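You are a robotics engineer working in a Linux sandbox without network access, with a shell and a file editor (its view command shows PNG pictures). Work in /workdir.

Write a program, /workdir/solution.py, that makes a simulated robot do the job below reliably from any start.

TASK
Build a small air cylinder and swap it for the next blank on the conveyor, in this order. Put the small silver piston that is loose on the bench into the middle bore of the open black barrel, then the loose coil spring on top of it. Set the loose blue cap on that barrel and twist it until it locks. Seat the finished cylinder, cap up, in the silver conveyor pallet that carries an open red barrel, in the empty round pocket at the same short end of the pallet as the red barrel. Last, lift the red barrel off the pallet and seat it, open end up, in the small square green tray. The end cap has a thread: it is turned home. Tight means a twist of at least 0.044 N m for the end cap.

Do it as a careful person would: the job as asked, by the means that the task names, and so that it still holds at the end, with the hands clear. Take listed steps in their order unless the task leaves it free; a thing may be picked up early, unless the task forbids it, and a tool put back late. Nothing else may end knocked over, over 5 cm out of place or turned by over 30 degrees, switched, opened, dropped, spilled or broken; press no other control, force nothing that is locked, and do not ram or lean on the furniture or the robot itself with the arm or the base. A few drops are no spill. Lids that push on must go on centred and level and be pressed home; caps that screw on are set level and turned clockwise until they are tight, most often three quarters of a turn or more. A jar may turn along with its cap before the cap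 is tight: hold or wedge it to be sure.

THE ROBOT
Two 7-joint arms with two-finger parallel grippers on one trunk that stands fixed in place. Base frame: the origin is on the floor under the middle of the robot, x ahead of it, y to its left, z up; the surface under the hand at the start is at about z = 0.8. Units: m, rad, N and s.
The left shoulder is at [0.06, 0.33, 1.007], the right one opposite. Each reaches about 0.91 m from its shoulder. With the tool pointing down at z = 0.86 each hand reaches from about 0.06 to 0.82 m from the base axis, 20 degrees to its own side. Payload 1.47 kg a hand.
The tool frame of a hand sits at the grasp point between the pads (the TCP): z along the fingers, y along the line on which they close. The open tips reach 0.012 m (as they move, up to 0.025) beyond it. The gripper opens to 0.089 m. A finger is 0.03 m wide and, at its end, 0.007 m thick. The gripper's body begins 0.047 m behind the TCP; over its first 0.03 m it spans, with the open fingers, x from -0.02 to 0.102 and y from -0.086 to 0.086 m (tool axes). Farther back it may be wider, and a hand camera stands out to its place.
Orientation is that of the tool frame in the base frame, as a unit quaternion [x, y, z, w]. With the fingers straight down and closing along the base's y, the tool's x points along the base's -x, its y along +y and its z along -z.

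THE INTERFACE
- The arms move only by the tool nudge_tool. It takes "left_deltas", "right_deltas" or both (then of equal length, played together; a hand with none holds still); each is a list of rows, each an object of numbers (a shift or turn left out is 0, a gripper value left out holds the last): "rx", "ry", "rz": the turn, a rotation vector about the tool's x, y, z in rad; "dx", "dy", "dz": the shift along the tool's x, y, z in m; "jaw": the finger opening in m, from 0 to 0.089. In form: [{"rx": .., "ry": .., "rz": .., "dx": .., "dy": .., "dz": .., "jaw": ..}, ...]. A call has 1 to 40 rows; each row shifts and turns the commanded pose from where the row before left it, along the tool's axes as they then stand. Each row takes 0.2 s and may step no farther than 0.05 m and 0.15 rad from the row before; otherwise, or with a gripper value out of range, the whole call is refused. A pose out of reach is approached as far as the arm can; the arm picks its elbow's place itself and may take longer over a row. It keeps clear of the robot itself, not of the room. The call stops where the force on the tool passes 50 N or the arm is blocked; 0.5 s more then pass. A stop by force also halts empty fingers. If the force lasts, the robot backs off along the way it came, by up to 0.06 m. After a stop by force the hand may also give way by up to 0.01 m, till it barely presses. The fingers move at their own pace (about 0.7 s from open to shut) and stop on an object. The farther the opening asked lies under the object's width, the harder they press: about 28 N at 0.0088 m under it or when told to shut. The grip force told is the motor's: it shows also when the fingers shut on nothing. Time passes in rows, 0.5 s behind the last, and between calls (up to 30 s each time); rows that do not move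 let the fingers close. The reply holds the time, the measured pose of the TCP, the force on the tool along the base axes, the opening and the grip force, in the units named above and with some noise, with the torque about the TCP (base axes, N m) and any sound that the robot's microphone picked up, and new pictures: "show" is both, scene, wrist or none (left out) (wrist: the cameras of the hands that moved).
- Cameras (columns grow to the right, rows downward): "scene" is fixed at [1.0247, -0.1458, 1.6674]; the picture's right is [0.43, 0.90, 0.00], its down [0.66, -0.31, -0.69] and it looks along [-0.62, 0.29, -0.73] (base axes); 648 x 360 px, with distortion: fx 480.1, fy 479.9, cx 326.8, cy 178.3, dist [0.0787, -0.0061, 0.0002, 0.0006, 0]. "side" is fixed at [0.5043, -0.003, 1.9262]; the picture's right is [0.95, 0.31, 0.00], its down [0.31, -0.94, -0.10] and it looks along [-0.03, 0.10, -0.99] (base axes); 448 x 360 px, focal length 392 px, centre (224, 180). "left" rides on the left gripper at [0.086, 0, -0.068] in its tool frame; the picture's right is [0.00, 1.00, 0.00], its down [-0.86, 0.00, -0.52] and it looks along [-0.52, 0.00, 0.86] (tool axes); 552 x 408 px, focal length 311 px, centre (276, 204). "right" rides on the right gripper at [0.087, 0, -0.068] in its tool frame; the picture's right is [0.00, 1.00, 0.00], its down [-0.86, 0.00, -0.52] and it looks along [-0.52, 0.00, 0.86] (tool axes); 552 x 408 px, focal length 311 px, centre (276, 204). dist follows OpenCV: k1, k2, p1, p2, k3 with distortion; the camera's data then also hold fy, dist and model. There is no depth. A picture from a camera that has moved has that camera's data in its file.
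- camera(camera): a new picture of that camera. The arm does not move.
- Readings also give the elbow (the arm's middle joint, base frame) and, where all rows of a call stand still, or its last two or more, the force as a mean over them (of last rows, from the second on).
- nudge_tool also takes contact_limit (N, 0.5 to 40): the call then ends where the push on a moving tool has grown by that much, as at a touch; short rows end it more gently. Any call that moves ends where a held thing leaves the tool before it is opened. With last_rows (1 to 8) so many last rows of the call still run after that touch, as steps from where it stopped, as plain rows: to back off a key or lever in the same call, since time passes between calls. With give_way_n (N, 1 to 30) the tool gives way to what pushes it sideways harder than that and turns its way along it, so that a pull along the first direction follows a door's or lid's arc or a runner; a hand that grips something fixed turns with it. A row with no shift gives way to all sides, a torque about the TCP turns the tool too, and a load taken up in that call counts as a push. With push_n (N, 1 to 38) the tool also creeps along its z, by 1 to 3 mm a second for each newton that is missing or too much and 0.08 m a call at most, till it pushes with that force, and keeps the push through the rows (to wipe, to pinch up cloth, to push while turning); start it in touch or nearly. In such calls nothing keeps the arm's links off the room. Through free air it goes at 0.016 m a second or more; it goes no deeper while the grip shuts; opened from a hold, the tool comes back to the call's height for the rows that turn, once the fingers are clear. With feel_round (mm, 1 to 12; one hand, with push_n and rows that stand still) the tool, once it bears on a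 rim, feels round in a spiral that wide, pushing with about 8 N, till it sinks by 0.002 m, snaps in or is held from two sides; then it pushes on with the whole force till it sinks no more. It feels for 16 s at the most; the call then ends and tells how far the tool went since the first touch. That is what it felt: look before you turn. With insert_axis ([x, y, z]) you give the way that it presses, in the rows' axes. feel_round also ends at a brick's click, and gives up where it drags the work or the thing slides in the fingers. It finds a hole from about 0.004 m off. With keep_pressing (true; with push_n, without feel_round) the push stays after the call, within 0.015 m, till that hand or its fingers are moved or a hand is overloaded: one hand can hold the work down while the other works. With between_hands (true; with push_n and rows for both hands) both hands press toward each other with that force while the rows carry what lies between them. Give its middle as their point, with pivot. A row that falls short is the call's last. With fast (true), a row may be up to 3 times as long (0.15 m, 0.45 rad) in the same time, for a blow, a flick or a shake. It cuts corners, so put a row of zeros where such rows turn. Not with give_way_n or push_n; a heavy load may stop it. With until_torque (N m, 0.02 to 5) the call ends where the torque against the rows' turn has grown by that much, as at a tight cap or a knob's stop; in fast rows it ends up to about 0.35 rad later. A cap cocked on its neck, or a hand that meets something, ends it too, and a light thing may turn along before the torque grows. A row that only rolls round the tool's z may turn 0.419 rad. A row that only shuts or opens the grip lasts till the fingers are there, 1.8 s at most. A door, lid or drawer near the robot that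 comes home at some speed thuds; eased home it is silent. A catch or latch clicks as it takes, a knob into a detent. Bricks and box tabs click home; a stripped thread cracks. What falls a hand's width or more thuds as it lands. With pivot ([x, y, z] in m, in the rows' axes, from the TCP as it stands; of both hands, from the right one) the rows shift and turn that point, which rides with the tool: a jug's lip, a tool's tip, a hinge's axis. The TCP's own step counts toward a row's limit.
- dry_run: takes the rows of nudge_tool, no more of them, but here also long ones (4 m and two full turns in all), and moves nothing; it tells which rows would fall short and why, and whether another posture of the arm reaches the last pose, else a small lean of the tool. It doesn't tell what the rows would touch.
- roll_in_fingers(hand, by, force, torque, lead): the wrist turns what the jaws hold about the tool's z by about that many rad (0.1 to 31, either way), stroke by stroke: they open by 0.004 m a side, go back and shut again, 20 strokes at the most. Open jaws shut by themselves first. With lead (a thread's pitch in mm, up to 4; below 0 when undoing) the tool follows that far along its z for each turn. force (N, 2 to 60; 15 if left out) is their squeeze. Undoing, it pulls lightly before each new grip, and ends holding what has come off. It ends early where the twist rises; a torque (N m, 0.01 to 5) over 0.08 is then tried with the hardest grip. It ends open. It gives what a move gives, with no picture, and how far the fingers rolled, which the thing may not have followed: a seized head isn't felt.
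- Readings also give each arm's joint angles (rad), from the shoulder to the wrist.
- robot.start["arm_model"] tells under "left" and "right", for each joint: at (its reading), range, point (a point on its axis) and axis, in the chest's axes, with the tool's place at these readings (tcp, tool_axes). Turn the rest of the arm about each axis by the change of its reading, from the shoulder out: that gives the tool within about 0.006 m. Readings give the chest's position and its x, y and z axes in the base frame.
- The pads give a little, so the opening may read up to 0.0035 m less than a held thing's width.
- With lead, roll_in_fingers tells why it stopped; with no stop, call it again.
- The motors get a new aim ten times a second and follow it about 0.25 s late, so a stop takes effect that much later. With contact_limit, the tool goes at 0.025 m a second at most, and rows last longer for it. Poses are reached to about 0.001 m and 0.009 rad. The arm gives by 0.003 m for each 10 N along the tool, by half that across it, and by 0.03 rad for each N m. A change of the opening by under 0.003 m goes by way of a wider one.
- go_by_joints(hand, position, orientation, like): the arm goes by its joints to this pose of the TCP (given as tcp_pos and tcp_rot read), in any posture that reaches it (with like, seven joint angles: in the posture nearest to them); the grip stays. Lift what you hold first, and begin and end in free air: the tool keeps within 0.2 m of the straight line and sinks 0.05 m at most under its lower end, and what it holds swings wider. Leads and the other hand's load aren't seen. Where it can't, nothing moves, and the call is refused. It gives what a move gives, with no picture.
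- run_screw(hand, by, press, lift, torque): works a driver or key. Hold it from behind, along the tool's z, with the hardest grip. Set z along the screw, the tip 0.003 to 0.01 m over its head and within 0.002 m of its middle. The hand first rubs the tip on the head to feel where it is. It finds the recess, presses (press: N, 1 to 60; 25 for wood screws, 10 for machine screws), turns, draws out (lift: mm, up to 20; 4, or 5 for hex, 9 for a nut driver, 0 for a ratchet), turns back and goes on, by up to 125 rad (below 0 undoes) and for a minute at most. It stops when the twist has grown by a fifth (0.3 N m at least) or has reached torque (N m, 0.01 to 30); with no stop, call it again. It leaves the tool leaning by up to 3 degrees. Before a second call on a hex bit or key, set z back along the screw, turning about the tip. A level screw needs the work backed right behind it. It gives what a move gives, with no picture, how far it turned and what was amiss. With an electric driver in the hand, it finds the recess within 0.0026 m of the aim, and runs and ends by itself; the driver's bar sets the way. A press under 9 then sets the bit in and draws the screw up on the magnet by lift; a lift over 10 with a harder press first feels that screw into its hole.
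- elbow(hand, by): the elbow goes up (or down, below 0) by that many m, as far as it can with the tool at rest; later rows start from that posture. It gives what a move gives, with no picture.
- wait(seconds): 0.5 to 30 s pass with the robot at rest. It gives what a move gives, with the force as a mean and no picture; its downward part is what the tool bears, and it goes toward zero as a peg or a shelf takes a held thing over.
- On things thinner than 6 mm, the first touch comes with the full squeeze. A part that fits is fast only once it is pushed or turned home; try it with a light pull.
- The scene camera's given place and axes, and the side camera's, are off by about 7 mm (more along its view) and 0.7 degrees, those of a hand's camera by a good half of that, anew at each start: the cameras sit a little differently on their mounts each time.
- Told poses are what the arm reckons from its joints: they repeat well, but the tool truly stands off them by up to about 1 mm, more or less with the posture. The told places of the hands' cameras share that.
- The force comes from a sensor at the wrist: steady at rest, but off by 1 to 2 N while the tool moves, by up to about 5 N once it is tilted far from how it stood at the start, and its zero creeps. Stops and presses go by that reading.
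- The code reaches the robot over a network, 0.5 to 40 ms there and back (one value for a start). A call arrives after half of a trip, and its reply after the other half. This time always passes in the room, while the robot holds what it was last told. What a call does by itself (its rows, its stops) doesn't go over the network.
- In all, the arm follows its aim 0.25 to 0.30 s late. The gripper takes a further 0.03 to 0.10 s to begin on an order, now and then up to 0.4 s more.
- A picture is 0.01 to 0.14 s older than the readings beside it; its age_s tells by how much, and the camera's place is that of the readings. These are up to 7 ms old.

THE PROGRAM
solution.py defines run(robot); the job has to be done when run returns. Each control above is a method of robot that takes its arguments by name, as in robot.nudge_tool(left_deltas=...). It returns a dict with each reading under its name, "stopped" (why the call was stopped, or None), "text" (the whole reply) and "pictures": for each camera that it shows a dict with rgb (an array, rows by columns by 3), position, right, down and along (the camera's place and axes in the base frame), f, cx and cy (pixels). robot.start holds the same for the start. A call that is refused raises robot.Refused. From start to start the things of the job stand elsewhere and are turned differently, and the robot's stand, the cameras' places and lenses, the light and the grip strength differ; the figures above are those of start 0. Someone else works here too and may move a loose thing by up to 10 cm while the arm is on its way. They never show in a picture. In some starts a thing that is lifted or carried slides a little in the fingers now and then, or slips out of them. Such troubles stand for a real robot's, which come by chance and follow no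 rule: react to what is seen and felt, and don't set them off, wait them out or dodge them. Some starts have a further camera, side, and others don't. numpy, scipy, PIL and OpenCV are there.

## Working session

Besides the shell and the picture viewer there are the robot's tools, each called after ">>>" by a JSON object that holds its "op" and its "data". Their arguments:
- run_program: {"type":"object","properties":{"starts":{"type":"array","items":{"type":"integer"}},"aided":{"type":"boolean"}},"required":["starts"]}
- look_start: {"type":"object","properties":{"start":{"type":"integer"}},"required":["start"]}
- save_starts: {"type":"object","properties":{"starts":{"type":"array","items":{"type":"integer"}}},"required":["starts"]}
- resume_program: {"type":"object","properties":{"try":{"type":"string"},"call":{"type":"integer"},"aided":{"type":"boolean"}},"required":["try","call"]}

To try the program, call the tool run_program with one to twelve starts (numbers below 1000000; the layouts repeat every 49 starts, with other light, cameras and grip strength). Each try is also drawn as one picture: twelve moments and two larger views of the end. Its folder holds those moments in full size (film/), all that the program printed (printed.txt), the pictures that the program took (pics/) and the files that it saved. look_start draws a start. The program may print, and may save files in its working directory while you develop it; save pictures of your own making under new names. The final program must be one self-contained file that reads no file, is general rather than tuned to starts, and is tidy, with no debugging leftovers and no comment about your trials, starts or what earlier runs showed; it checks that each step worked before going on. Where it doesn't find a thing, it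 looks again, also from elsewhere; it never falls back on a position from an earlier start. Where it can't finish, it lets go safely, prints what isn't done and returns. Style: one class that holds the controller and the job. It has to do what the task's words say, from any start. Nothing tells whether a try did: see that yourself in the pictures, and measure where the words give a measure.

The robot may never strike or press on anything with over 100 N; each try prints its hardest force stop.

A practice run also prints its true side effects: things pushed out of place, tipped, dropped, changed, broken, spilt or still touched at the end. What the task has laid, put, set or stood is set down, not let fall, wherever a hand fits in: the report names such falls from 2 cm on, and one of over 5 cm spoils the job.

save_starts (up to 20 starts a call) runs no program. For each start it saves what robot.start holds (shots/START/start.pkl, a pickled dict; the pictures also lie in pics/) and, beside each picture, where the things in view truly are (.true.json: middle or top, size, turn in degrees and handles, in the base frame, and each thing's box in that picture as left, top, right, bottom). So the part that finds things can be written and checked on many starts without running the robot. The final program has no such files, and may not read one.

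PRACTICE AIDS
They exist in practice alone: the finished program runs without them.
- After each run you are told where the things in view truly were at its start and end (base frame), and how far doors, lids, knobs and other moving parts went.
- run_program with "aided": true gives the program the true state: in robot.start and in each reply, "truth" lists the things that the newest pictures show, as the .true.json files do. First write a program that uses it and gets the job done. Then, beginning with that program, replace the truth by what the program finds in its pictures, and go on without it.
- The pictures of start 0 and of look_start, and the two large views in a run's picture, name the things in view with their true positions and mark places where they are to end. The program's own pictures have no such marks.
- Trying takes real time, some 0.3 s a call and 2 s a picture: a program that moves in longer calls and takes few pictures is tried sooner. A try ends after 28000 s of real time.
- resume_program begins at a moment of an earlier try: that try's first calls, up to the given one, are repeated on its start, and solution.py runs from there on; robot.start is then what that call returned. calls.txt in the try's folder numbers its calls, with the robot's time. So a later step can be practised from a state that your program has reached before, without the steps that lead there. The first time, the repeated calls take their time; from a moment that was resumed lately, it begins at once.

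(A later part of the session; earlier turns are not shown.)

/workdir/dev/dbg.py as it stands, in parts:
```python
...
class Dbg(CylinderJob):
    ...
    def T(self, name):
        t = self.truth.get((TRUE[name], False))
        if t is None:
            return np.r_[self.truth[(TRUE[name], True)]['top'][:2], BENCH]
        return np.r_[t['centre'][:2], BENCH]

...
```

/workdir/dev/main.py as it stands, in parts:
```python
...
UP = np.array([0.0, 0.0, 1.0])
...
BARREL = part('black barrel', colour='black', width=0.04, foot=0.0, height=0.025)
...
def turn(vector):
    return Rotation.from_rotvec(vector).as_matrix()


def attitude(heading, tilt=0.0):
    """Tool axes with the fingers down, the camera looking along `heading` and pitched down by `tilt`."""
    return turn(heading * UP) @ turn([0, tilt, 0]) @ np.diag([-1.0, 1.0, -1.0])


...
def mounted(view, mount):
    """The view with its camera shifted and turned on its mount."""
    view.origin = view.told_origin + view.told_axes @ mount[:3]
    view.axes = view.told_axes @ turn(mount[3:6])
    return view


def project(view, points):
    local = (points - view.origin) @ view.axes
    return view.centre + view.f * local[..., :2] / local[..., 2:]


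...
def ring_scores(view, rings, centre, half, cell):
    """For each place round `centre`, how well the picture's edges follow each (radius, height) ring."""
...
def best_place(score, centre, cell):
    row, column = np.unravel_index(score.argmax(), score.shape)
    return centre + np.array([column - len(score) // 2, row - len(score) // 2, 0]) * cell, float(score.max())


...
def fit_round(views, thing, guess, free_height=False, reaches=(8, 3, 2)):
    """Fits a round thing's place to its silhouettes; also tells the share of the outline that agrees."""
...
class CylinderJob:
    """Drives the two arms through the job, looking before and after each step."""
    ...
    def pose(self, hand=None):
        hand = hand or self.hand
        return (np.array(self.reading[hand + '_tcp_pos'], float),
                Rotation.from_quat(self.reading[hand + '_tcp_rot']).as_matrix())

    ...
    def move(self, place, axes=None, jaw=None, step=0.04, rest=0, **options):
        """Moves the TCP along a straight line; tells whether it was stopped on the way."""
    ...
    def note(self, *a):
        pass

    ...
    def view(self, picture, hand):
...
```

```bash
cd /workdir; python - <<'EOF'
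import pickle,numpy as np
np.set_printoptions(precision=2,suppress=True,linewidth=200)
d=pickle.load(open('shots/0/start.pkl','rb'))
print(d['arm_model'])
for s in range(49):
    d=pickle.load(open(f'shots/{s}/start.pkl','rb'))
    if s<14 or s in(16,21,25,35,45): print(s,*[np.array(d[h+k]) for h in('left','right') for k in ('_tcp_pos','_joint angles')])
J=np.array([[pickle.load(open(f'shots/{s}/start.pkl','rb'))[h+k] for h in ('left','right')] for s in range(49) for k in ('_joint angles',)])
print(J.min(0),J.max(0),sep='\n'); print(np.nonzero(J[:,0,6]>0),np.nonzero(J[:,1,6]>0))
J=np.array([[pickle.load(open(f'shots/{s}/start.pkl','rb'))[h+k] for h in ('left','right')] for s in range(49) for k in ('_tcp_pos',)])
print(J.min(0),J.max(0),sep='\n')
EOF
```

```text
{'left': {'at': [1.2226, -0.36774, -0.48381, 1.67237, -0.17157, 1.7949, -2.41344], 'range': [[-3.05433, 3.05433], [-2.02458, 2.05949], [-3.05433, 3.05433], [-0.05236, 3.15905], [-3.05433, 3.05433], [-1.65806, 3.10669], [-3.05433, 3.05433]], 'point': [[0.06, 0.33, 0.0], [0.06, 0.33, 0.0], [0.0241, 0.429, 0.2734], [0.0618, 0.3966, 0.2901], [0.3073, 0.1955, 0.4406], [0.3073, 0.1955, 0.4406], [0.364, 0.1449, 0.3435]], 'axis': [[0.0, 0.0, -1.0], [0.94, 0.3412, 0.0], [0.1226, -0.3379, -0.9332], [0.684, 0.7101, -0.1672], [-0.7279, 0.6488, -0.2219], [0.6656, 0.7463, -0.0007], [0.0008, 0.0003, 1.0]], 'slides': [False, False, False, False, False, False, False], 'tcp': [0.3638, 0.1449, 0.1937], 'tool_axes': [[-1.0, 0.0002, 0.0008], [0.0002, 1.0, -0.0003], [-0.0008, -0.0003, -1.0]]}, 'right': {'at': [1.1863, -0.49707, -0.45501, 1.79891, -0.21817, 1.79088, -2.40908], 'range': [[-3.05433, 3.05433], [-2.02458, 2.05949], [-3.05433, 3.05433], [-0.05236, 3.15905], [-3.05433, 3.05433], [-1.65806, 3.10669], [-3.05433, 3.05433]], 'point':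 [[0.06, -0.33, 0.0], [0.06, -0.33, 0.0], [0.0076, -0.4595, 0.2576], [0.0445, -0.4297, 0.28], [0.292, -0.2297, 0.4287], [0.292, -0.2297, 0.4287], [0.3486, -0.1791, 0.3317]], 'axis': [[0.0, 0.0, 1.0], [-0.927, 0.3751, 0.0], [-0.1789, -0.442, 0.879], [-0.6877, 0.6951, 0.2095], [0.7258, 0.6523, 0.2183], [-0.6682, 0.744, -0.0017], [0.0011, -0.0013, -1.0]], 'slides': [False, False, False, False, False, False, False], 'tcp': [0.3488, -0.1793, 0.1819], 'tool_axes': [[-1.0, 0.0007, -0.0011], [0.0007, 1.0, -0.0013], [0.0011, -0.0013, -1.0]]}}
0 [0.36 0.14 1.2 ] [ 1.22 -0.37 -0.48  1.67 -0.17  1.79 -2.41] [ 0.35 -0.18  1.19] [ 1.19 -0.5  -0.46  1.8  -0.22  1.79 -2.41]
1 [0.31 0.07 1.26] [ 0.72 -0.19  0.07  1.38  0.01  1.95 -2.35] [ 0.34 -0.2   1.26] [ 1.35 -0.46 -0.54  1.51 -0.25  2.01 -2.39]
2 [0.35 0.17 1.2 ] [ 0.78 -0.39 -0.19  1.73 -0.07  1.79 -2.56] [ 0.35 -0.18  1.23] [ 1.21 -0.43 -0.47  1.62 -0.2   1.9  -2.43]
3 [0.36 0.16 1.18] [ 0.88 -0.39 -0.26  1.78 -0.1   1.74 -2.52] [ 0.37 -0.14  1.23] [ 1.01 -0.26 -0.34  1.52 -0.09  1.86 -2.48]
4 [0.38 0.07 1.2 ] [ 0.62 -0.12  0.05  1.51  0.01  1.75 -2.48] [ 0.33 -0.21  1.18] [ 1.17 -0.62 -0.44  1.88 -0.25  1.82 -2.4 ]
5 [0.3  0.1  1.25] [ 0.69 -0.29  0.05  1.5   0.01  1.93 -2.4 ] [ 0.33 -0.21  1.18] [ 1.18 -0.61 -0.44  1.89 -0.26  1.81 -2.4 ]
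6 [0.31 0.35 1.21] [-1.11 -0.79  0.46  1.85  0.36  2.01  2.52] [0.31 0.06 1.16] [ 0.9   0.    0.09  1.5   0.    1.64 -2.15]
7 [0.3  0.1  1.26] [ 0.7  -0.29  0.04  1.47  0.01  1.96 -2.4 ] [ 0.35 -0.18  1.27] [ 1.35 -0.38 -0.56  1.42 -0.22  2.04 -2.42]
8 [0.37 0.13 1.23] [ 0.98 -0.22 -0.32  1.49 -0.07  1.87 -2.49] [ 0.31 -0.09  1.27] [ 0.83 -0.23 -0.05  1.38 -0.01  2.   -2.37]
9 [0.37 0.11 1.19] [ 0.72 -0.25 -0.1   1.66 -0.02  1.73 -2.52] [ 0.36 -0.15  1.18] [ 1.15 -0.4  -0.43  1.76 -0.17  1.74 -2.42]
10 [0.36 0.16 1.2 ] [ 1.22 -0.4  -0.48  1.68 -0.19  1.81 -2.41] [ 0.38 -0.11  1.19] [ 0.84 -0.23 -0.19  1.65 -0.04  1.72 -2.48]
11 [0.32 0.05 1.23] [ 0.81 -0.19  0.01  1.47  0.    1.86 -2.32] [ 0.34 -0.2   1.19] [ 1.15 -0.56 -0.43  1.83 -0.23  1.82 -2.42]
12 [0.35 0.17 1.21] [ 1.02 -0.42 -0.35  1.72 -0.15  1.82 -2.48] [ 0.3  -0.12  1.27] [ 0.76 -0.28 -0.02  1.41 -0.01  2.02 -2.4 ]
13 [0.36 0.16 1.26] [ 1.02 -0.27 -0.36  1.44 -0.1   1.96 -2.51] [ 0.35 -0.17  1.2 ] [ 1.15 -0.46 -0.43  1.75 -0.19  1.8  -2.43]
16 [0.31 0.47 1.19] [-1.14 -0.6   0.37  1.87  0.21  1.84  2.37] [0.32 0.   1.25] [ 0.94  0.01 -0.03  1.19  0.    1.94 -2.24]
21 [0.27 0.28 1.25] [ 1.07 -0.73 -0.34  1.72 -0.26  2.11 -2.46] [0.32 0.04 1.15] [ 0.89 -0.05  0.07  1.55  0.    1.64 -2.18]
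25 [0.27 0.38 1.27] [-1.03 -0.69  0.31  1.65  0.23  2.14  2.48] [0.32 0.05 1.15] [ 0.9  -0.01  0.08  1.51  0.    1.64 -2.16]
35 [0.34 0.41 1.22] [-0.98 -0.55  0.39  1.73  0.21  1.91  2.58] [0.32 0.03 1.15] [ 0.85 -0.07  0.09  1.58  0.01  1.64 -2.2 ]
45 [0.3  0.44 1.18] [-1.   -0.67  0.3   1.95  0.2   1.83  2.43] [0.32 0.06 1.18] [ 0.9   0.03  0.09  1.4  -0.    1.72 -2.15]
[[-1.14 -0.79 -0.69  1.37 -0.38  1.65 -2.56]
 [ 0.63 -0.62 -0.56  1.19 -0.29  1.64 -2.52]]
[[ 1.4   0.05  0.46  1.95  0.36  2.14  2.58]
 [ 1.35  0.03  0.1   1.89  0.02  2.11 -2.15]]
(array([ 6, 16, 25, 35, 45]),) (array([], dtype=int64),)
[[ 0.27  0.05  1.16]
 [ 0.28 -0.25  1.15]]
[[0.46 0.47 1.28]
 [0.38 0.06 1.28]]
```

View /workdir/runs/012_start1/film.png

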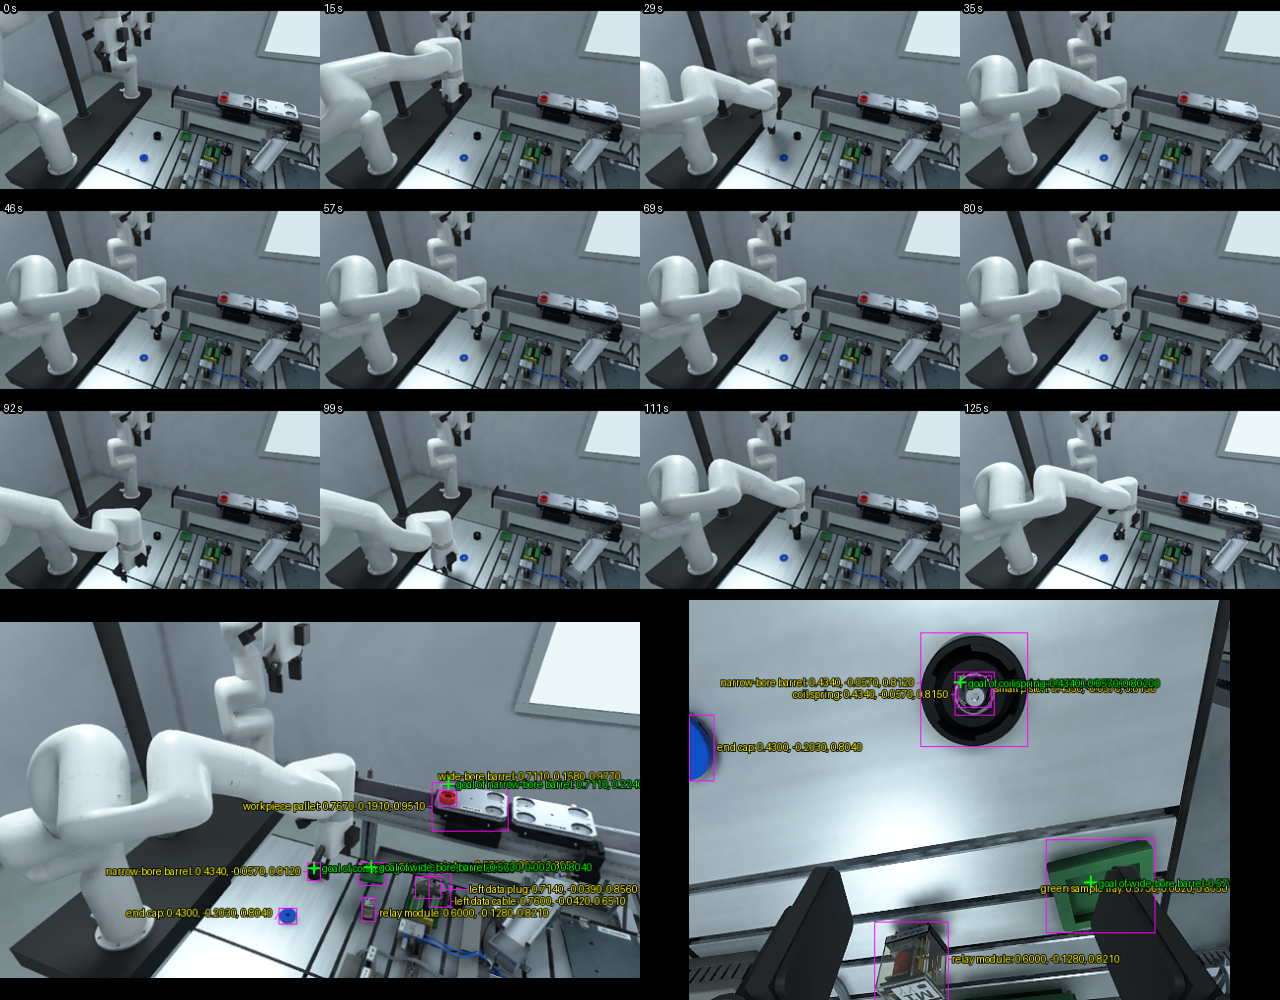

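```bash
cd /workdir; cat > dev/lib.py <<'EOF'
import pickle,sys,glob,json,warnings
exec(open('/workdir/dev/main.py').read())
np.set_printoptions(precision=2,suppress=True,linewidth=200)
def V(e,mount=None):
    j=CylinderJob.__new__(CylinderJob); m=e.get('mount') if mount is None else mount
    j.mount={} if m is None else {'h':m}
    return j.view(e['pic'],'h')
def load(run): return pickle.load(open(f'/workdir/runs/{run}/log.pkl','rb'))
def tru(e,name):
    t=e['truth'].get((name,False)); return None if t is None else np.array(t['centre'])
def grid(ims,n,out='/workdir/pics/z.png'):
    ims=[i if i.ndim==3 else cv2.cvtColor(i.astype(np.uint8),cv2.COLOR_GRAY2BGR) for i in ims]
    while len(ims)%n: ims.append(ims[0]*0)
    cv2.imwrite(out,np.vstack([np.hstack(ims[i:i+n]) for i in range(0,len(ims),n)]).astype(np.uint8))
def crop(v,P,w=40,gamma=0.7,size=320,text='',marks=()):
    u=project(v,P); k=size/(2*w)
    M=np.array([[k,0,size/2-k*u[0]],[0,k,size/2-k*u[1]]])
    im=cv2.warpAffine(((v.rgb[:,:,::-1]/255.)**gamma*255).astype(np.uint8),M,(size,size),flags=cv2.INTER_CUBIC)
    for Q in marks:
        for q in project(v,Q): cv2.circle(im,tuple(int(round(x)) for x in M@np.r_[q,1]),0,(0,0,255),-1)
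    cv2.putText(im,text,(3,15),0,0.5,(0,255,255),1); return im
def circ(c,r,z,n=40):
    a=np.linspace(0,2*np.pi,n,endpoint=False); return c+np.c_[r*np.cos(a),r*np.sin(a),0*a+z]
EOF
cat > dev/t.py <<'EOF'
exec(open('dev/lib.py').read())
ims=[]
for run in ('012_start1','012_start4'):
    L=load(run); seen={}
    for i,e in enumerate(L):
        if e['tag'] not in('gripped','air','hover'): continue
        P,g=e['held']; t,R=e['pose']; c=t+R@g; v=V(e)
        rings=[(.0079,0),(.0079,.004),(.004,.022),(.0015,.022)] if P.name=='piston' else [(.0071,.0005),(.0071,.0155)]
        S=ring_scores(v,rings,c,0.014,0.0001); n=len(S[0])//2; S=S[:,n-25:n+26,n-25:n+26]
        out=[(R.T@(best_place(s,c,0.0001)[0]-c))[:2]*1000 for s in list(S)+[S.mean(0)]]
        print(run,i,P.name,e['tag'],*out,S.max((1,2)))
        k=(P.name,e['tag'])
        if k not in seen:
            seen[k]=1; ims.append(crop(v,c+P.height/2*UP,36,size=270,text=f'{i}',marks=[circ(c,r,z) for r,z in rings]))
grid(ims,6)
EOF
python dev/t.py 2>&1 | grep -v -i "warn\|edge ="
```

```text
012_start1 10 piston gripped [0.18 0.47] [2.54 0.19] [1.28 0.98] [0.57 0.57] [0.44 0.64] [0.34 0.36 0.36 0.41]
012_start1 12 piston air [0.02 0.61] [2.65 0.48] [0.71 0.98] [0.73 0.57] [0.63 0.59] [0.61 0.6  0.49 0.75]
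012_start1 13 piston hover [-0.1   0.02] [ 2.55 -0.  ] [0.69 0.37] [ 0.49 -0.1 ] [0.41 0.02] [0.61 0.62 0.46 0.79]
012_start1 15 piston hover [-0.57  0.73] [2.35 0.54] [-0.66  0.75] [-0.04  0.31] [-0.1   0.53] [0.61 0.63 0.44 0.77]
012_start1 17 piston hover [-0.08  0.12] [ 2.55 -0.03] [0.04 0.2 ] [ 0.57 -0.22] [ 0.49 -0.1 ] [0.6  0.61 0.46 0.85]
012_start1 19 piston hover [-0.25  0.26] [2.59 0.19] [0.61 0.49] [0.47 0.31] [0.37 0.33] [0.62 0.63 0.44 0.81]
012_start1 21 piston hover [0.08 0.39] [2.63 0.38] [1.04 0.6 ] [0.98 0.31] [0.9  0.43] [0.62 0.61 0.44 0.82]
012_start1 23 piston hover [-0.35  0.28] [2.59 0.19] [-0.17  0.65] [0.49 0.41] [0.39 0.43] [0.62 0.64 0.43 0.73]
012_start1 25 piston hover [-0.18  0.14] [ 2.55 -0.01] [0.57 0.29] [0.41 0.02] [0.31 0.04] [0.61 0.62 0.43 0.8 ]
012_start1 32 spring gripped [-1.74  1.75] [1.02 0.32] [0.62 0.16] [0.4  0.67]
012_start1 34 spring air [-0.11  0.94] [0.61 0.49] [0.34 0.65] [0.49 0.67]
012_start1 35 spring hover [-0.08  1.14] [0.67 0.27] [0.32 0.55] [0.59 0.62]
012_start1 37 spring hover [0.36 1.25] [1.16 0.68] [0.81 0.96] [0.59 0.63]
012_start4 10 piston gripped [0.48 0.33] [ 2.51 -0.15] [1.19 0.17] [ 0.62 -0.26] [ 0.6  -0.06] [0.37 0.37 0.41 0.85]
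012_start4 12 piston air [0.58 0.02] [ 2.82 -0.06] [ 1.2  -0.31] [ 1.15 -0.4 ] [ 1.06 -0.35] [0.5  0.44 0.69 0.94]
012_start4 13 piston hover [-0.14 -0.04] [ 2.46 -0.09] [0.14 0.26] [0.49 0.07] [0.27 0.08] [0.53 0.52 0.55 0.95]
012_start4 15 piston hover [ 0.35 -0.19] [ 2.67 -0.34] [ 0.97 -0.31] [ 1.23 -0.45] [ 1.15 -0.41] [0.51 0.48 0.56 0.95]
012_start4 17 piston hover [0.63 0.11] [2.87 0.01] [ 1.07 -0.13] [ 1.42 -0.33] [ 1.29 -0.14] [0.51 0.51 0.52 0.94]
012_start4 24 spring gripped [ 0.92 -0.2 ] [ 3.33 -0.18] [ 1.42 -0.69] [0.4 0.6]
012_start4 26 spring air [-0.78 -0.6 ] [0.58 0.02] [ 0.45 -0.02] [0.48 0.75]
012_start4 27 spring hover [0.29 0.53] [0.85 0.1 ] [0.77 0.15] [0.53 0.66]
012_start4 29 spring hover [0.28 0.3 ] [ 0.88 -0.48] [ 0.97 -0.3 ] [0.58 0.63]
012_start4 31 spring hover [0.28 0.3 ] [ 2.68 -0.1 ] [ 0.62 -0.11] [0.56 0.63]
```

View /workdir/pics/z.png

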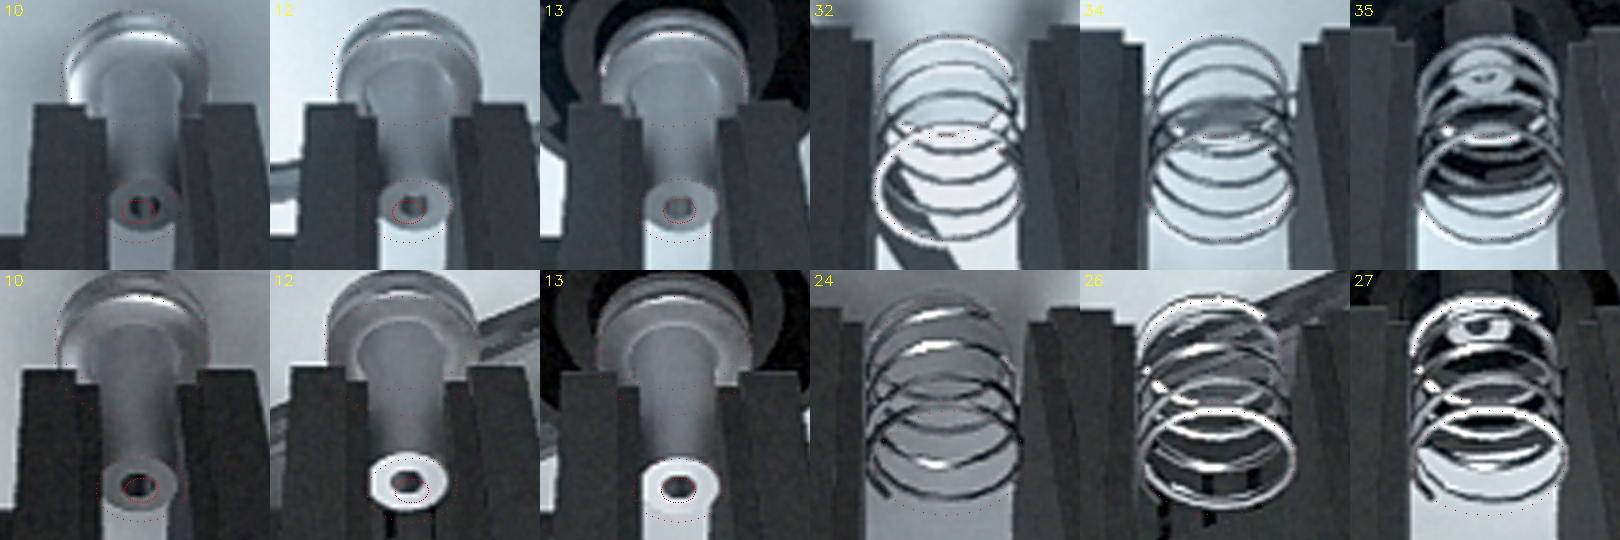

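```bash
cd /workdir; cat > dev/t.py <<'EOF'
exec(open('dev/lib.py').read())
for run in ('012_start1',):
    L=load(run)
    for i,e in enumerate(L[10:26]):
        t,R=e['pose']; v=V(e)
        print(i+10,e['tag'],R.T@(v.told_origin-t)*1000,Rotation.from_matrix(R.T@v.told_axes@np.array([[0,1,0],[-.856,0,-.517],[-.517,0,.856]])).as_rotvec()*1000,e['pic'].get('age_s'))
EOF
python dev/t.py
cat > dev/x2.py <<'EOF'


def run(robot):
    j = Dbg(robot)
    def rep(tag):
        r=j.reading; h=j.hand; p,R=j.pose()
        j.note(tag,(p-p0)*1000,Rotation.from_matrix(R@A.T).as_rotvec()*1000,'pt',(p+R@g-p0-A@g)*1000,r[h+'_joint angles'])
    p0=np.array([0.43,-0.06,0.9]); A=attitude(-1.0); g=np.array([0,0,0.04])
    j.move(p0,A); rep('0')
    def waits(n=4):
        for k in range(n):
            j.reading.update(robot.wait(seconds=0.5)); rep('   wait')
    waits()
    for k in range(1,7):
        j.move(p0,turn([0,0.004*k,0])@A,rest=2); rep('tilt %d'%(4*k)); waits(2 if k<3 else 1)
    j.move(p0,A,rest=2); rep('back'); waits(1)
    for k in range(1,9):
        j.move(p0+[0.0003*k,0,0],A,rest=2); rep('x %.1f'%(0.3*k)); waits(2 if k<3 else 1)
    j.move(p0,A,rest=2); rep('back'); waits(1)
    for k in range(1,5):
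        j.move(p0-0.003*k*UP,A,step=0.001,contact_limit=2); rep('z'); waits(1)
EOF
cat dev/main.py dev/dbg.py dev/x2.py > solution.py
```

```text
10 gripped [ 86.85   0.22 -67.98] [-0.79 -0.17  0.71] 0.05
11 target [ 86.84   0.23 -68.28] [-1.23  1.56  0.06] 0.034
12 air [ 86.84   0.23 -68.28] [-1.23  1.53  0.06] 0.021
13 hover [ 86.76  -0.05 -68.03] [-0.55  0.29  0.76] 0.048
14 blocked [ 86.58   0.09 -67.93] [-0.35  0.75  1.01] 0.05
15 hover [ 86.54   0.52 -68.35] [-0.73  0.02 -0.1 ] 0.034
16 blocked [ 86.65   0.09 -67.85] [-0.37 -0.25 -0.12] 0.024
17 hover [ 86.76   0.1  -68.35] [0.33 1.47 1.04] 0.026
18 blocked [ 86.9    0.27 -68.05] [0.14 1.32 0.65] 0.049
19 hover [ 86.62   0.09 -68.18] [-1.61  0.14  0.88] 0.037
20 blocked [ 86.74   0.17 -68.18] [-2.1   1.03  0.43] 0.023
21 hover [ 86.84   0.15 -67.98] [-1.61  0.43  0.65] 0.023
22 blocked [ 86.9    0.45 -67.78] [-1.87  0.89  0.56] 0.036
23 hover [ 86.67   0.22 -68.42] [0.01 1.31 1.01] 0.044
24 blocked [ 86.57   0.05 -67.75] [-0.   0.1  0.8] 0.033
25 hover [ 86.65  -0.06 -68.32] [-0.92  0.88  0.29] 0.027
```

>>> {"op": "run_program", "data": {"starts": [1], "aided": true}}

```text
start 1: the program ran to its end; ended at 54 s after 49 calls; force stops 0; side effects: none; picture: runs/014_start1/film.png
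truly, at the start (base frame, m): small piston middle [0.299, -0.091, 0.811], turned 175.0 degrees; barrel black top [0.435, -0.058, 0.802], turned -64.0 degrees; coil spring middle [0.398, -0.296, 0.808], turned -66.0 degrees; narrow-bore barrel middle [0.435, -0.058, 0.812], turned -27.0 degrees; pallet 07 front left pocket top [0.711, 0.224, 0.965], turned -90.0 degrees; wide-bore barrel middle [0.711, 0.158, 0.977], turned -80.0 degrees; green sample tray top [0.573, 0.002, 0.804], turned -173.0 degrees
truly, at the end (base frame, m): small piston middle [0.299, -0.091, 0.811], turned 175.0 degrees; barrel black top [0.435, -0.058, 0.802], turned -64.0 degrees; coil spring middle [0.398, -0.296, 0.808], turned -66.0 degrees; narrow-bore barrel middle [0.435, -0.058, 0.812], turned -27.0 degrees; pallet 07 front left pocket top [0.711, 0.224, 0.965], turned -90.0 degrees; wide-bore barrel middle [0.711, 0.158, 0.977], turned -80.0 degrees; green sample tray top [0.573, 0.002, 0.804], turned -173.0 degrees; end cap middle [0.43, -0.203, 0.804], turned -90.0 degrees; green sample tray middle [0.573, 0.002, 0.805], turned -173.0 degrees; relay module middle [0.6, -0.128, 0.821], turned -78.0 degrees; left data plug middle [0.714, -0.039, 0.856], turned -90.0 degrees; breaker box door middle [0.261, -0.133, 0.65], turned to 0.0 degrees (shut 0.0, open 100.0); left data plug back screw middle [0.738, -0.039, 0.864], turned to 0.0 degrees (shut 0.0, open 720.0); left data cable middle [0.76, -0.042, 0.651]; workpiece pallet middle [0.767, 0.191, 0.951], turned -90.0 degrees; right data plug middle [0.727, -0.395, 0.856], turned -90.0 degrees
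truly, parts that move: breaker box door turns from 0 (shut) to 100 (open) degrees: 0 at the start, 0 to 0 on the way, 0 at the end; left data plug back screw turns from 0 (shut) to 720 (open) degrees: 0 at the start, 0 to 0 on the way, 0 at the end
```

```bash
cd /workdir; cat runs/014_start1/say.txt | cut -c1-170
```

```text
   2.8 0 [ 0.4 -0.5 -0.4] [-0.9587 -1.7549  1.147 ] pt [ 0.4702 -0.5383 -0.3999] [1.194, 0.052, -0.571, 2.194, 0.033, 0.906, -1.538]
   3.8    wait [ 0.2 -0.2 -0.3] [-0.9592 -1.7557  2.9032] pt [ 0.2703 -0.2383 -0.2999] [1.196, 0.051, -0.571, 2.196, 0.031, 0.904, -1.538]
   4.8    wait [ 0.2 -0.2 -0.4] [-0.9592 -1.7557  2.9032] pt [ 0.2703 -0.2383 -0.3999] [1.196, 0.051, -0.571, 2.196, 0.031, 0.904, -1.538]
   5.8    wait [ 0.2 -0.2 -0.4] [-0.9592 -1.7557  2.9032] pt [ 0.2703 -0.2383 -0.3999] [1.196, 0.051, -0.571, 2.196, 0.031, 0.904, -1.538]
   6.8    wait [ 0.2 -0.2 -0.4] [-0.9592 -1.7557  2.9032] pt [ 0.2703 -0.2383 -0.3999] [1.196, 0.051, -0.571, 2.196, 0.031, 0.904, -1.538]
   7.9 tilt 4 [ 0.2 -0.2 -0.4] [-0.9592 -1.7557  2.9032] pt [ 0.2703 -0.2383 -0.3999] [1.196, 0.051, -0.571, 2.196, 0.031, 0.904, -1.538]
   8.9    wait [ 0.2 -0.2 -0.4] [-0.9592 -1.7557  2.9032] pt [ 0.2703 -0.2383 -0.3999] [1.196, 0.051, -0.571, 2.196, 0.031, 0.904, -1.538]
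   9.9    wait [ 0.2 -0.2 -0.4] [-0.9592 -1.7557  2.9032] pt [ 0.2703 -0.2383 -0.3999] [1.196, 0.051, -0.571, 2.196, 0.031, 0.904, -1.538]
  11.0 tilt 8 [ 0.  -0.2 -0.4] [-5.1045  7.348   2.9032] pt [-0.2936 -0.4046 -0.3984] [1.194, 0.056, -0.569, 2.187, 0.038, 0.916, -1.543]
  12.0    wait [ 0.  -0.2 -0.4] [-5.1045  7.348   2.9032] pt [-0.2936 -0.4046 -0.3984] [1.194, 0.056, -0.569, 2.187, 0.038, 0.916, -1.543]
  13.0    wait [ 0.  -0.2 -0.4] [-5.1045  7.348   2.9032] pt [-0.2936 -0.4046 -0.3984] [1.194, 0.056, -0.569, 2.187, 0.038, 0.916, -1.543]
  14.2 tilt 12 [ 0.1 -0.3 -0.4] [ 3.9992 11.4933  2.9032] pt [-0.36   -0.1407 -0.397 ] [1.19, 0.054, -0.571, 2.189, 0.047, 0.913, -1.553]
  15.2    wait [ 0.1 -0.3 -0.4] [3.04   9.7377 2.9032] pt [-0.2897 -0.179  -0.3979] [1.19, 0.054, -0.571, 2.189, 0.047, 0.913, -1.553]
  16.3 tilt 16 [ 0.2 -0.2 -0.4] [-1.1053 18.841   2.9031] pt [-0.5535 -0.2453 -0.3929] [1.189, 0.063, -0.571, 2.18, 0.054, 0.925, -1.559]
  17.3    wait [ 0.1 -0.2 -0.4] [-1.1053 18.841   2.9031] pt [-0.6535 -0.2453 -0.3929] [1.189, 0.061, -0.571, 2.18, 0.054, 0.925, -1.559]
  18.4 tilt 20 [ 0.1 -0.2 -0.4] [-1.1053 18.841   2.9031] pt [-0.6535 -0.2453 -0.3929] [1.189, 0.061, -0.571, 2.18, 0.054, 0.925, -1.559]
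  19.4    wait [ 0.1 -0.2 -0.4] [-1.1053 18.841   2.9031] pt [-0.6535 -0.2453 -0.3929] [1.189, 0.061, -0.571, 2.18, 0.054, 0.925, -1.559]
  20.6 tilt 24 [ 0.1 -0.2 -0.4] [-1.1053 18.841   2.9031] pt [-0.6535 -0.2453 -0.3929] [1.189, 0.061, -0.571, 2.18, 0.054, 0.925, -1.559]
  21.6    wait [ 0.1 -0.2 -0.4] [-1.1053 18.841   2.9031] pt [-0.6535 -0.2453 -0.3929] [1.189, 0.061, -0.571, 2.18, 0.054, 0.925, -1.559]
  22.7 back [-0.1 -0.4 -0.2] [-0.9592 -1.7557  2.9032] pt [-0.0297 -0.4383 -0.1999] [1.194, 0.049, -0.567, 2.196, 0.031, 0.904, -1.538]
  23.7    wait [ 0.  -0.4 -0.2] [-0.9592 -1.7557  2.9032] pt [ 0.0703 -0.4383 -0.1999] [1.194, 0.049, -0.567, 2.196, 0.031, 0.904, -1.538]
  24.8 x 0.3 [ 0.  -0.4 -0.2] [-0.9592 -1.7557  2.9032] pt [ 0.0703 -0.4383 -0.1999] [1.194, 0.049, -0.567, 2.196, 0.031, 0.904, -1.538]
  25.8    wait [ 0.  -0.4 -0.2] [-0.9592 -1.7557  2.9032] pt [ 0.0703 -0.4383 -0.1999] [1.194, 0.049, -0.567, 2.196, 0.031, 0.904, -1.538]
  26.8    wait [ 0.  -0.4 -0.2] [-0.9592 -1.7557  2.9032] pt [ 0.0703 -0.4383 -0.1999] [1.194, 0.049, -0.567, 2.196, 0.031, 0.904, -1.538]
  28.0 x 0.6 [ 0.8 -0.1 -0.2] [-0.9592 -1.7557  2.9032] pt [ 0.8703 -0.1383 -0.1999] [1.194, 0.052, -0.567, 2.192, 0.033, 0.904, -1.539]
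  29.0    wait [ 0.8  0.  -0.2] [-0.9592 -1.7557  2.9032] pt [ 0.8703 -0.0383 -0.1999] [1.194, 0.052, -0.567, 2.192, 0.033, 0.904, -1.539]
  30.0    wait [ 0.8  0.  -0.2] [-0.9592 -1.7557  2.9032] pt [ 0.8703 -0.0383 -0.1999] [1.194, 0.052, -0.567, 2.192, 0.033, 0.904, -1.539]
  31.1 x 0.9 [ 0.8  0.  -0.2] [-0.9592 -1.7557  2.9032] pt [ 0.8703 -0.0383 -0.1999] [1.194, 0.052, -0.567, 2.192, 0.033, 0.904, -1.539]
  32.1    wait [ 0.8  0.  -0.2] [-0.9592 -1.7557  2.9032] pt [ 0.8703 -0.0383 -0.1999] [1.194, 0.052, -0.567, 2.192, 0.033, 0.904, -1.539]
  33.2 x 1.2 [ 1.1 -0.9  0. ] [-0.9592 -1.7557  2.9032] pt [ 1.1703 -0.9383  0.0001] [1.192, 0.052, -0.569, 2.194, 0.033, 0.904, -1.541]
  34.2    wait [ 1.1 -0.9  0. ] [-0.9592 -1.7557  2.9032] pt [ 1.1703 -0.9383  0.0001] [1.192, 0.052, -0.569, 2.194, 0.033, 0.904, -1.541]
  35.4 x 1.5 [ 2.  -0.2 -0.3] [-0.9592 -1.7557  2.9032] pt [ 2.0703 -0.2383 -0.2999] [1.19, 0.056, -0.569, 2.189, 0.035, 0.906, -1.543]
  36.4    wait [ 2.  -0.2 -0.2] [-0.9592 -1.7557  2.9032] pt [ 2.0703 -0.2383 -0.1999] [1.19, 0.056, -0.569, 2.19, 0.035, 0.906, -1.543]
  37.5 x 1.8 [ 2.  -0.2 -0.2] [-0.9592 -1.7557  2.9032] pt [ 2.0703 -0.2383 -0.1999] [1.19, 0.056, -0.569, 2.19, 0.035, 0.906, -1.543]
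  38.5    wait [ 2.  -0.2 -0.2] [-0.9592 -1.7557  2.9032] pt [ 2.0703 -0.2383 -0.1999] [1.19, 0.056, -0.569, 2.19, 0.035, 0.906, -1.543]
  39.6 x 2.1 [ 2.  -0.2 -0.2] [-0.9592 -1.7557  2.9032] pt [ 2.0703 -0.2383 -0.1999] [1.19, 0.056, -0.569, 2.19, 0.035, 0.906, -1.543]
  40.6    wait [ 2.  -0.2 -0.2] [-0.9592 -1.7557  2.9032] pt [ 2.0703 -0.2383 -0.1999] [1.19, 0.056, -0.569, 2.19, 0.035, 0.906, -1.543]
  41.8 x 2.4 [ 3.1 -0.1 -0.3] [-0.9592 -1.7557  2.9032] pt [ 3.1703 -0.1383 -0.2999] [1.19, 0.059, -0.569, 2.185, 0.038, 0.906, -1.546]
  42.8    wait [ 3.  -0.1 -0.2] [-0.9592 -1.7557  2.9032] pt [ 3.0703 -0.1383 -0.1999] [1.19, 0.059, -0.569, 2.185, 0.038, 0.906, -1.546]
  43.9 back [ 0.3  0.  -0.1] [-0.9592 -1.7557  2.9032] pt [ 0.3703 -0.0383 -0.0999] [1.192, 0.052, -0.567, 2.194, 0.033, 0.904, -1.539]
  44.9    wait [ 0.3  0.  -0.2] [-0.9592 -1.7557  2.9032] pt [ 0.3703 -0.0383 -0.1999] [1.192, 0.052, -0.567, 2.194, 0.033, 0.904, -1.539]
  46.2 z [ 0.5  0.2 -3.7] [-0.9592 -1.7557  2.9032] pt [ 0.5703  0.1617 -3.6999] [1.19, 0.059, -0.565, 2.197, 0.037, 0.895, -1.543]
  47.2    wait [ 0.6  0.3 -3.4] [-0.9592 -1.7557  2.9032] pt [ 0.6703  0.2617 -3.3999] [1.19, 0.058, -0.565, 2.197, 0.037, 0.895, -1.543]
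  48.6 z [-0.1 -0.2 -6.8] [-0.9592 -1.7557  2.9032] pt [-0.0297 -0.2383 -6.7999] [1.19, 0.061, -0.564, 2.204, 0.038, 0.885, -1.543]
  49.6    wait [ 0.  -0.2 -6.7] [-0.9592 -1.7557  2.9032] pt [ 0.0703 -0.2383 -6.6999] [1.19, 0.061, -0.564, 2.204, 0.038, 0.887, -1.543]
  50.9 z [ 0.2 -0.2 -9.7] [-0.9592 -1.7557  2.9032] pt [ 0.2703 -0.2383 -9.6999] [1.189, 0.068, -0.564, 2.208, 0.044, 0.876, -1.546]
  51.9    wait [ 0.3 -0.1 -9.5] [-0.9592 -1.7557  2.9032] pt [ 0.3703 -0.1383 -9.4999] [1.189, 0.068, -0.564, 2.208, 0.044, 0.878, -1.546]
  53.2 z [  0.    0.2 -13. ] [-0.9592 -1.7557  2.9032] pt [  0.0703   0.1617 -12.9999] [1.187, 0.075, -0.562, 2.211, 0.049, 0.869, -1.55]
  54.2    wait [  0.    0.3 -12.8] [-0.9592 -1.7557  2.9032] pt [  0.0703   0.2617 -12.7999] [1.187, 0.073, -0.562, 2.211, 0.049, 0.869, -1.55]
```

```bash
cd /workdir; cat > dev/t.py <<'EOF'
exec(open('dev/lib.py').read())
L=load('012_start1'); B=np.array([0.4353,-0.0571,0.8])
rel=np.array([e['pose'][1].T@(V(e).told_origin-e['pose'][0]) for e in L[11:26]]).mean(0)
for i in range(11,26):
    e=L[i]; t,R=e['pose']; v=V(e)
    b1,s=fit_round([v],BARREL,B,reaches=(3,2))
    v.told_origin=t+R@rel; mounted(v,e['mount'])
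    b2,s=fit_round([v],BARREL,B,reaches=(3,2))
    print(i,e['tag'],(b1-B)[:2]*1000,(b2-B)[:2]*1000,round(s,2),e['pic']['position'],t)
EOF
python dev/t.py
```

```text
11 target [-0.   -0.05] [ 0.05 -0.12] 0.94 [ 0.38 -0.05  0.96] [ 0.47 -0.06  0.9 ]
12 air [ 0.01 -0.03] [ 0.04 -0.1 ] 0.93 [ 0.38 -0.05  0.96] [ 0.47 -0.06  0.9 ]
13 hover [ 0.02 -0.2 ] [ 0.15 -0.01] 0.76 [ 0.36 -0.04  0.94] [ 0.44 -0.06  0.87]
14 blocked [ 0.11 -0.09] [0.11 0.  ] 0.81 [ 0.36 -0.04  0.93] [ 0.44 -0.06  0.86]
15 hover [0.29 0.04] [-0.13 -0.24] 0.79 [ 0.36 -0.04  0.94] [ 0.44 -0.06  0.87]
16 blocked [ 0.25 -0.32] [ 0.38 -0.25] 0.8 [ 0.36 -0.04  0.93] [ 0.44 -0.06  0.86]
17 hover [ 0.05 -0.26] [-0.06 -0.17] 0.81 [ 0.36 -0.04  0.94] [ 0.44 -0.06  0.87]
18 blocked [-0.05  0.02] [ 0.14 -0.12] 0.8 [ 0.36 -0.04  0.93] [ 0.44 -0.06  0.86]
19 hover [0.05 0.09] [-0.09  0.18] 0.79 [ 0.36 -0.04  0.93] [ 0.44 -0.06  0.87]
20 blocked [ 0.14 -0.11] [ 0.1  -0.11] 0.8 [ 0.36 -0.04  0.93] [ 0.44 -0.06  0.86]
21 hover [-0.17  0.01] [ 0.02 -0.  ] 0.77 [ 0.36 -0.04  0.93] [ 0.44 -0.06  0.87]
22 blocked [-0.47  0.28] [-0.13 -0.06] 0.79 [ 0.36 -0.04  0.93] [ 0.44 -0.06  0.86]
23 hover [-0.28 -0.09] [-0.55 -0.1 ] 0.79 [ 0.36 -0.04  0.94] [ 0.44 -0.06  0.87]
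24 blocked [-0.46  0.02] [-0.32  0.13] 0.79 [ 0.36 -0.04  0.93] [ 0.44 -0.06  0.86]
25 hover [-0.29 -0.16] [-0.44  0.1 ] 0.79 [ 0.36 -0.04  0.94] [ 0.44 -0.06  0.87]
```

```bash
cd /workdir; cat > dev/t.py <<'EOF'
exec(open('dev/lib.py').read())
warnings.simplefilter('ignore')
ims=[]
for run,B in (('012_start1',np.array([0.4353,-0.0571,0.8])),('012_start4',np.array([0.4965,-0.1807,0.8]))):
    L=load(run)
    for i,e in enumerate(L):
        if e['tag'] not in('blocked','hover'): continue
        P,g=e['held']; t,R=e['pose']; c=t+R@g; v=V(e)
        b,s=fit_round([v],BARREL,B,reaches=(4,2))
        rings=[(.0079,0),(.004,.022),(.0015,.022)] if P.name=='piston' else [(.0071,.0005),(.0071,.0155)]
        S=ring_scores(v,rings,c,0.014,0.0001); n=len(S[0])//2; S=S[:,n-20:n+21,n-20:n+21]
        out=[(R.T@(best_place(s,c,0.0001)[0]*[1,1,0]-b*[1,1,0]))[:2]*1000 for s in list(S)]
        print(run,i,P.name,e['tag'].ljust(8),*out,round(s,2))
        if e['tag']=='blocked' and len(ims)<10: ims.append(crop(v,b+0.0233*UP,34,gamma=0.5,size=320,text=f'{i}',marks=[circ(b,r,z,24) for r,z in ((.0085,.0233),(.012,.0233))]))
grid(ims,5)
EOF
python dev/t.py
```

```text
012_start1 13 piston hover    [0.04 0.04] [0.83 0.4 ] [ 0.63 -0.08] 0.76
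012_start1 14 piston blocked  [-0.24  0.2 ] [-0.1   0.37] [0.55 0.04] 0.81
012_start1 15 piston hover    [0.73 1.3 ] [0.64 1.32] [1.26 0.88] 0.79
012_start1 16 piston blocked  [1.07 1.61] [1.07 1.61] [1.71 1.27] 0.8
012_start1 17 piston hover    [-0.71  0.52] [-0.59  0.6 ] [-0.06  0.18] 0.81
012_start1 18 piston blocked  [-0.68  0.64] [-0.46  0.7 ] [0.18 0.36] 0.8
012_start1 19 piston hover    [-0.13  0.89] [0.74 1.12] [0.6  0.95] 0.79
012_start1 20 piston blocked  [-0.39  1.15] [-0.13  1.41] [0.53 1.17] 0.8
012_start1 21 piston hover    [ 0.12 -0.3 ] [ 1.08 -0.09] [ 1.02 -0.38] 0.77
012_start1 22 piston blocked  [-0.44  0.05] [-0.1   0.18] [ 0.56 -0.06] 0.79
012_start1 23 piston hover    [0.9 0.5] [1.08 0.87] [1.75 0.64] 0.79
012_start1 24 piston blocked  [0.78 0.42] [2.09 0.86] [1.84 0.61] 0.79
012_start1 25 piston hover    [-1.67  0.4 ] [-0.92  0.56] [-1.08  0.28] 0.79
012_start1 26 piston blocked  [-2.04  0.49] [-2.    0.68] [-1.24  0.43] 0.79
012_start1 35 spring hover    [0.18 1.29] [0.93 0.43] 0.76
012_start1 36 spring blocked  [-1.62  1.25] [0.83 0.24] 0.71
012_start1 37 spring hover    [1.07 1.46] [1.87 0.89] 0.75
012_start4 13 piston hover    [-0.04  0.15] [0.24 0.46] [0.59 0.27] 0.79
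012_start4 14 piston blocked  [-0.08 -0.11] [0.34 0.23] [0.69 0.04] 0.75
012_start4 15 piston hover    [ 0.97 -0.06] [ 1.59 -0.17] [ 1.86 -0.32] 0.75
012_start4 16 piston blocked  [ 0.   -0.17] [ 1.02 -0.39] [ 1.28 -0.54] 0.77
012_start4 17 piston hover    [-0.16  0.  ] [ 0.27 -0.24] [ 0.62 -0.43] 0.76
012_start4 27 spring hover    [0.36 0.32] [ 0.93 -0.1 ] 0.73
012_start4 28 spring blocked  [0.15 1.17] [0.84 0.56] 0.68
012_start4 29 spring hover    [0.73 0.16] [ 1.33 -0.62] 0.74
012_start4 30 spring blocked  [0.95 0.42] [ 1.23 -0.31] 0.77
012_start4 31 spring hover    [-0.32 -0.1 ] [-0.39 -0.86] 0.7
```

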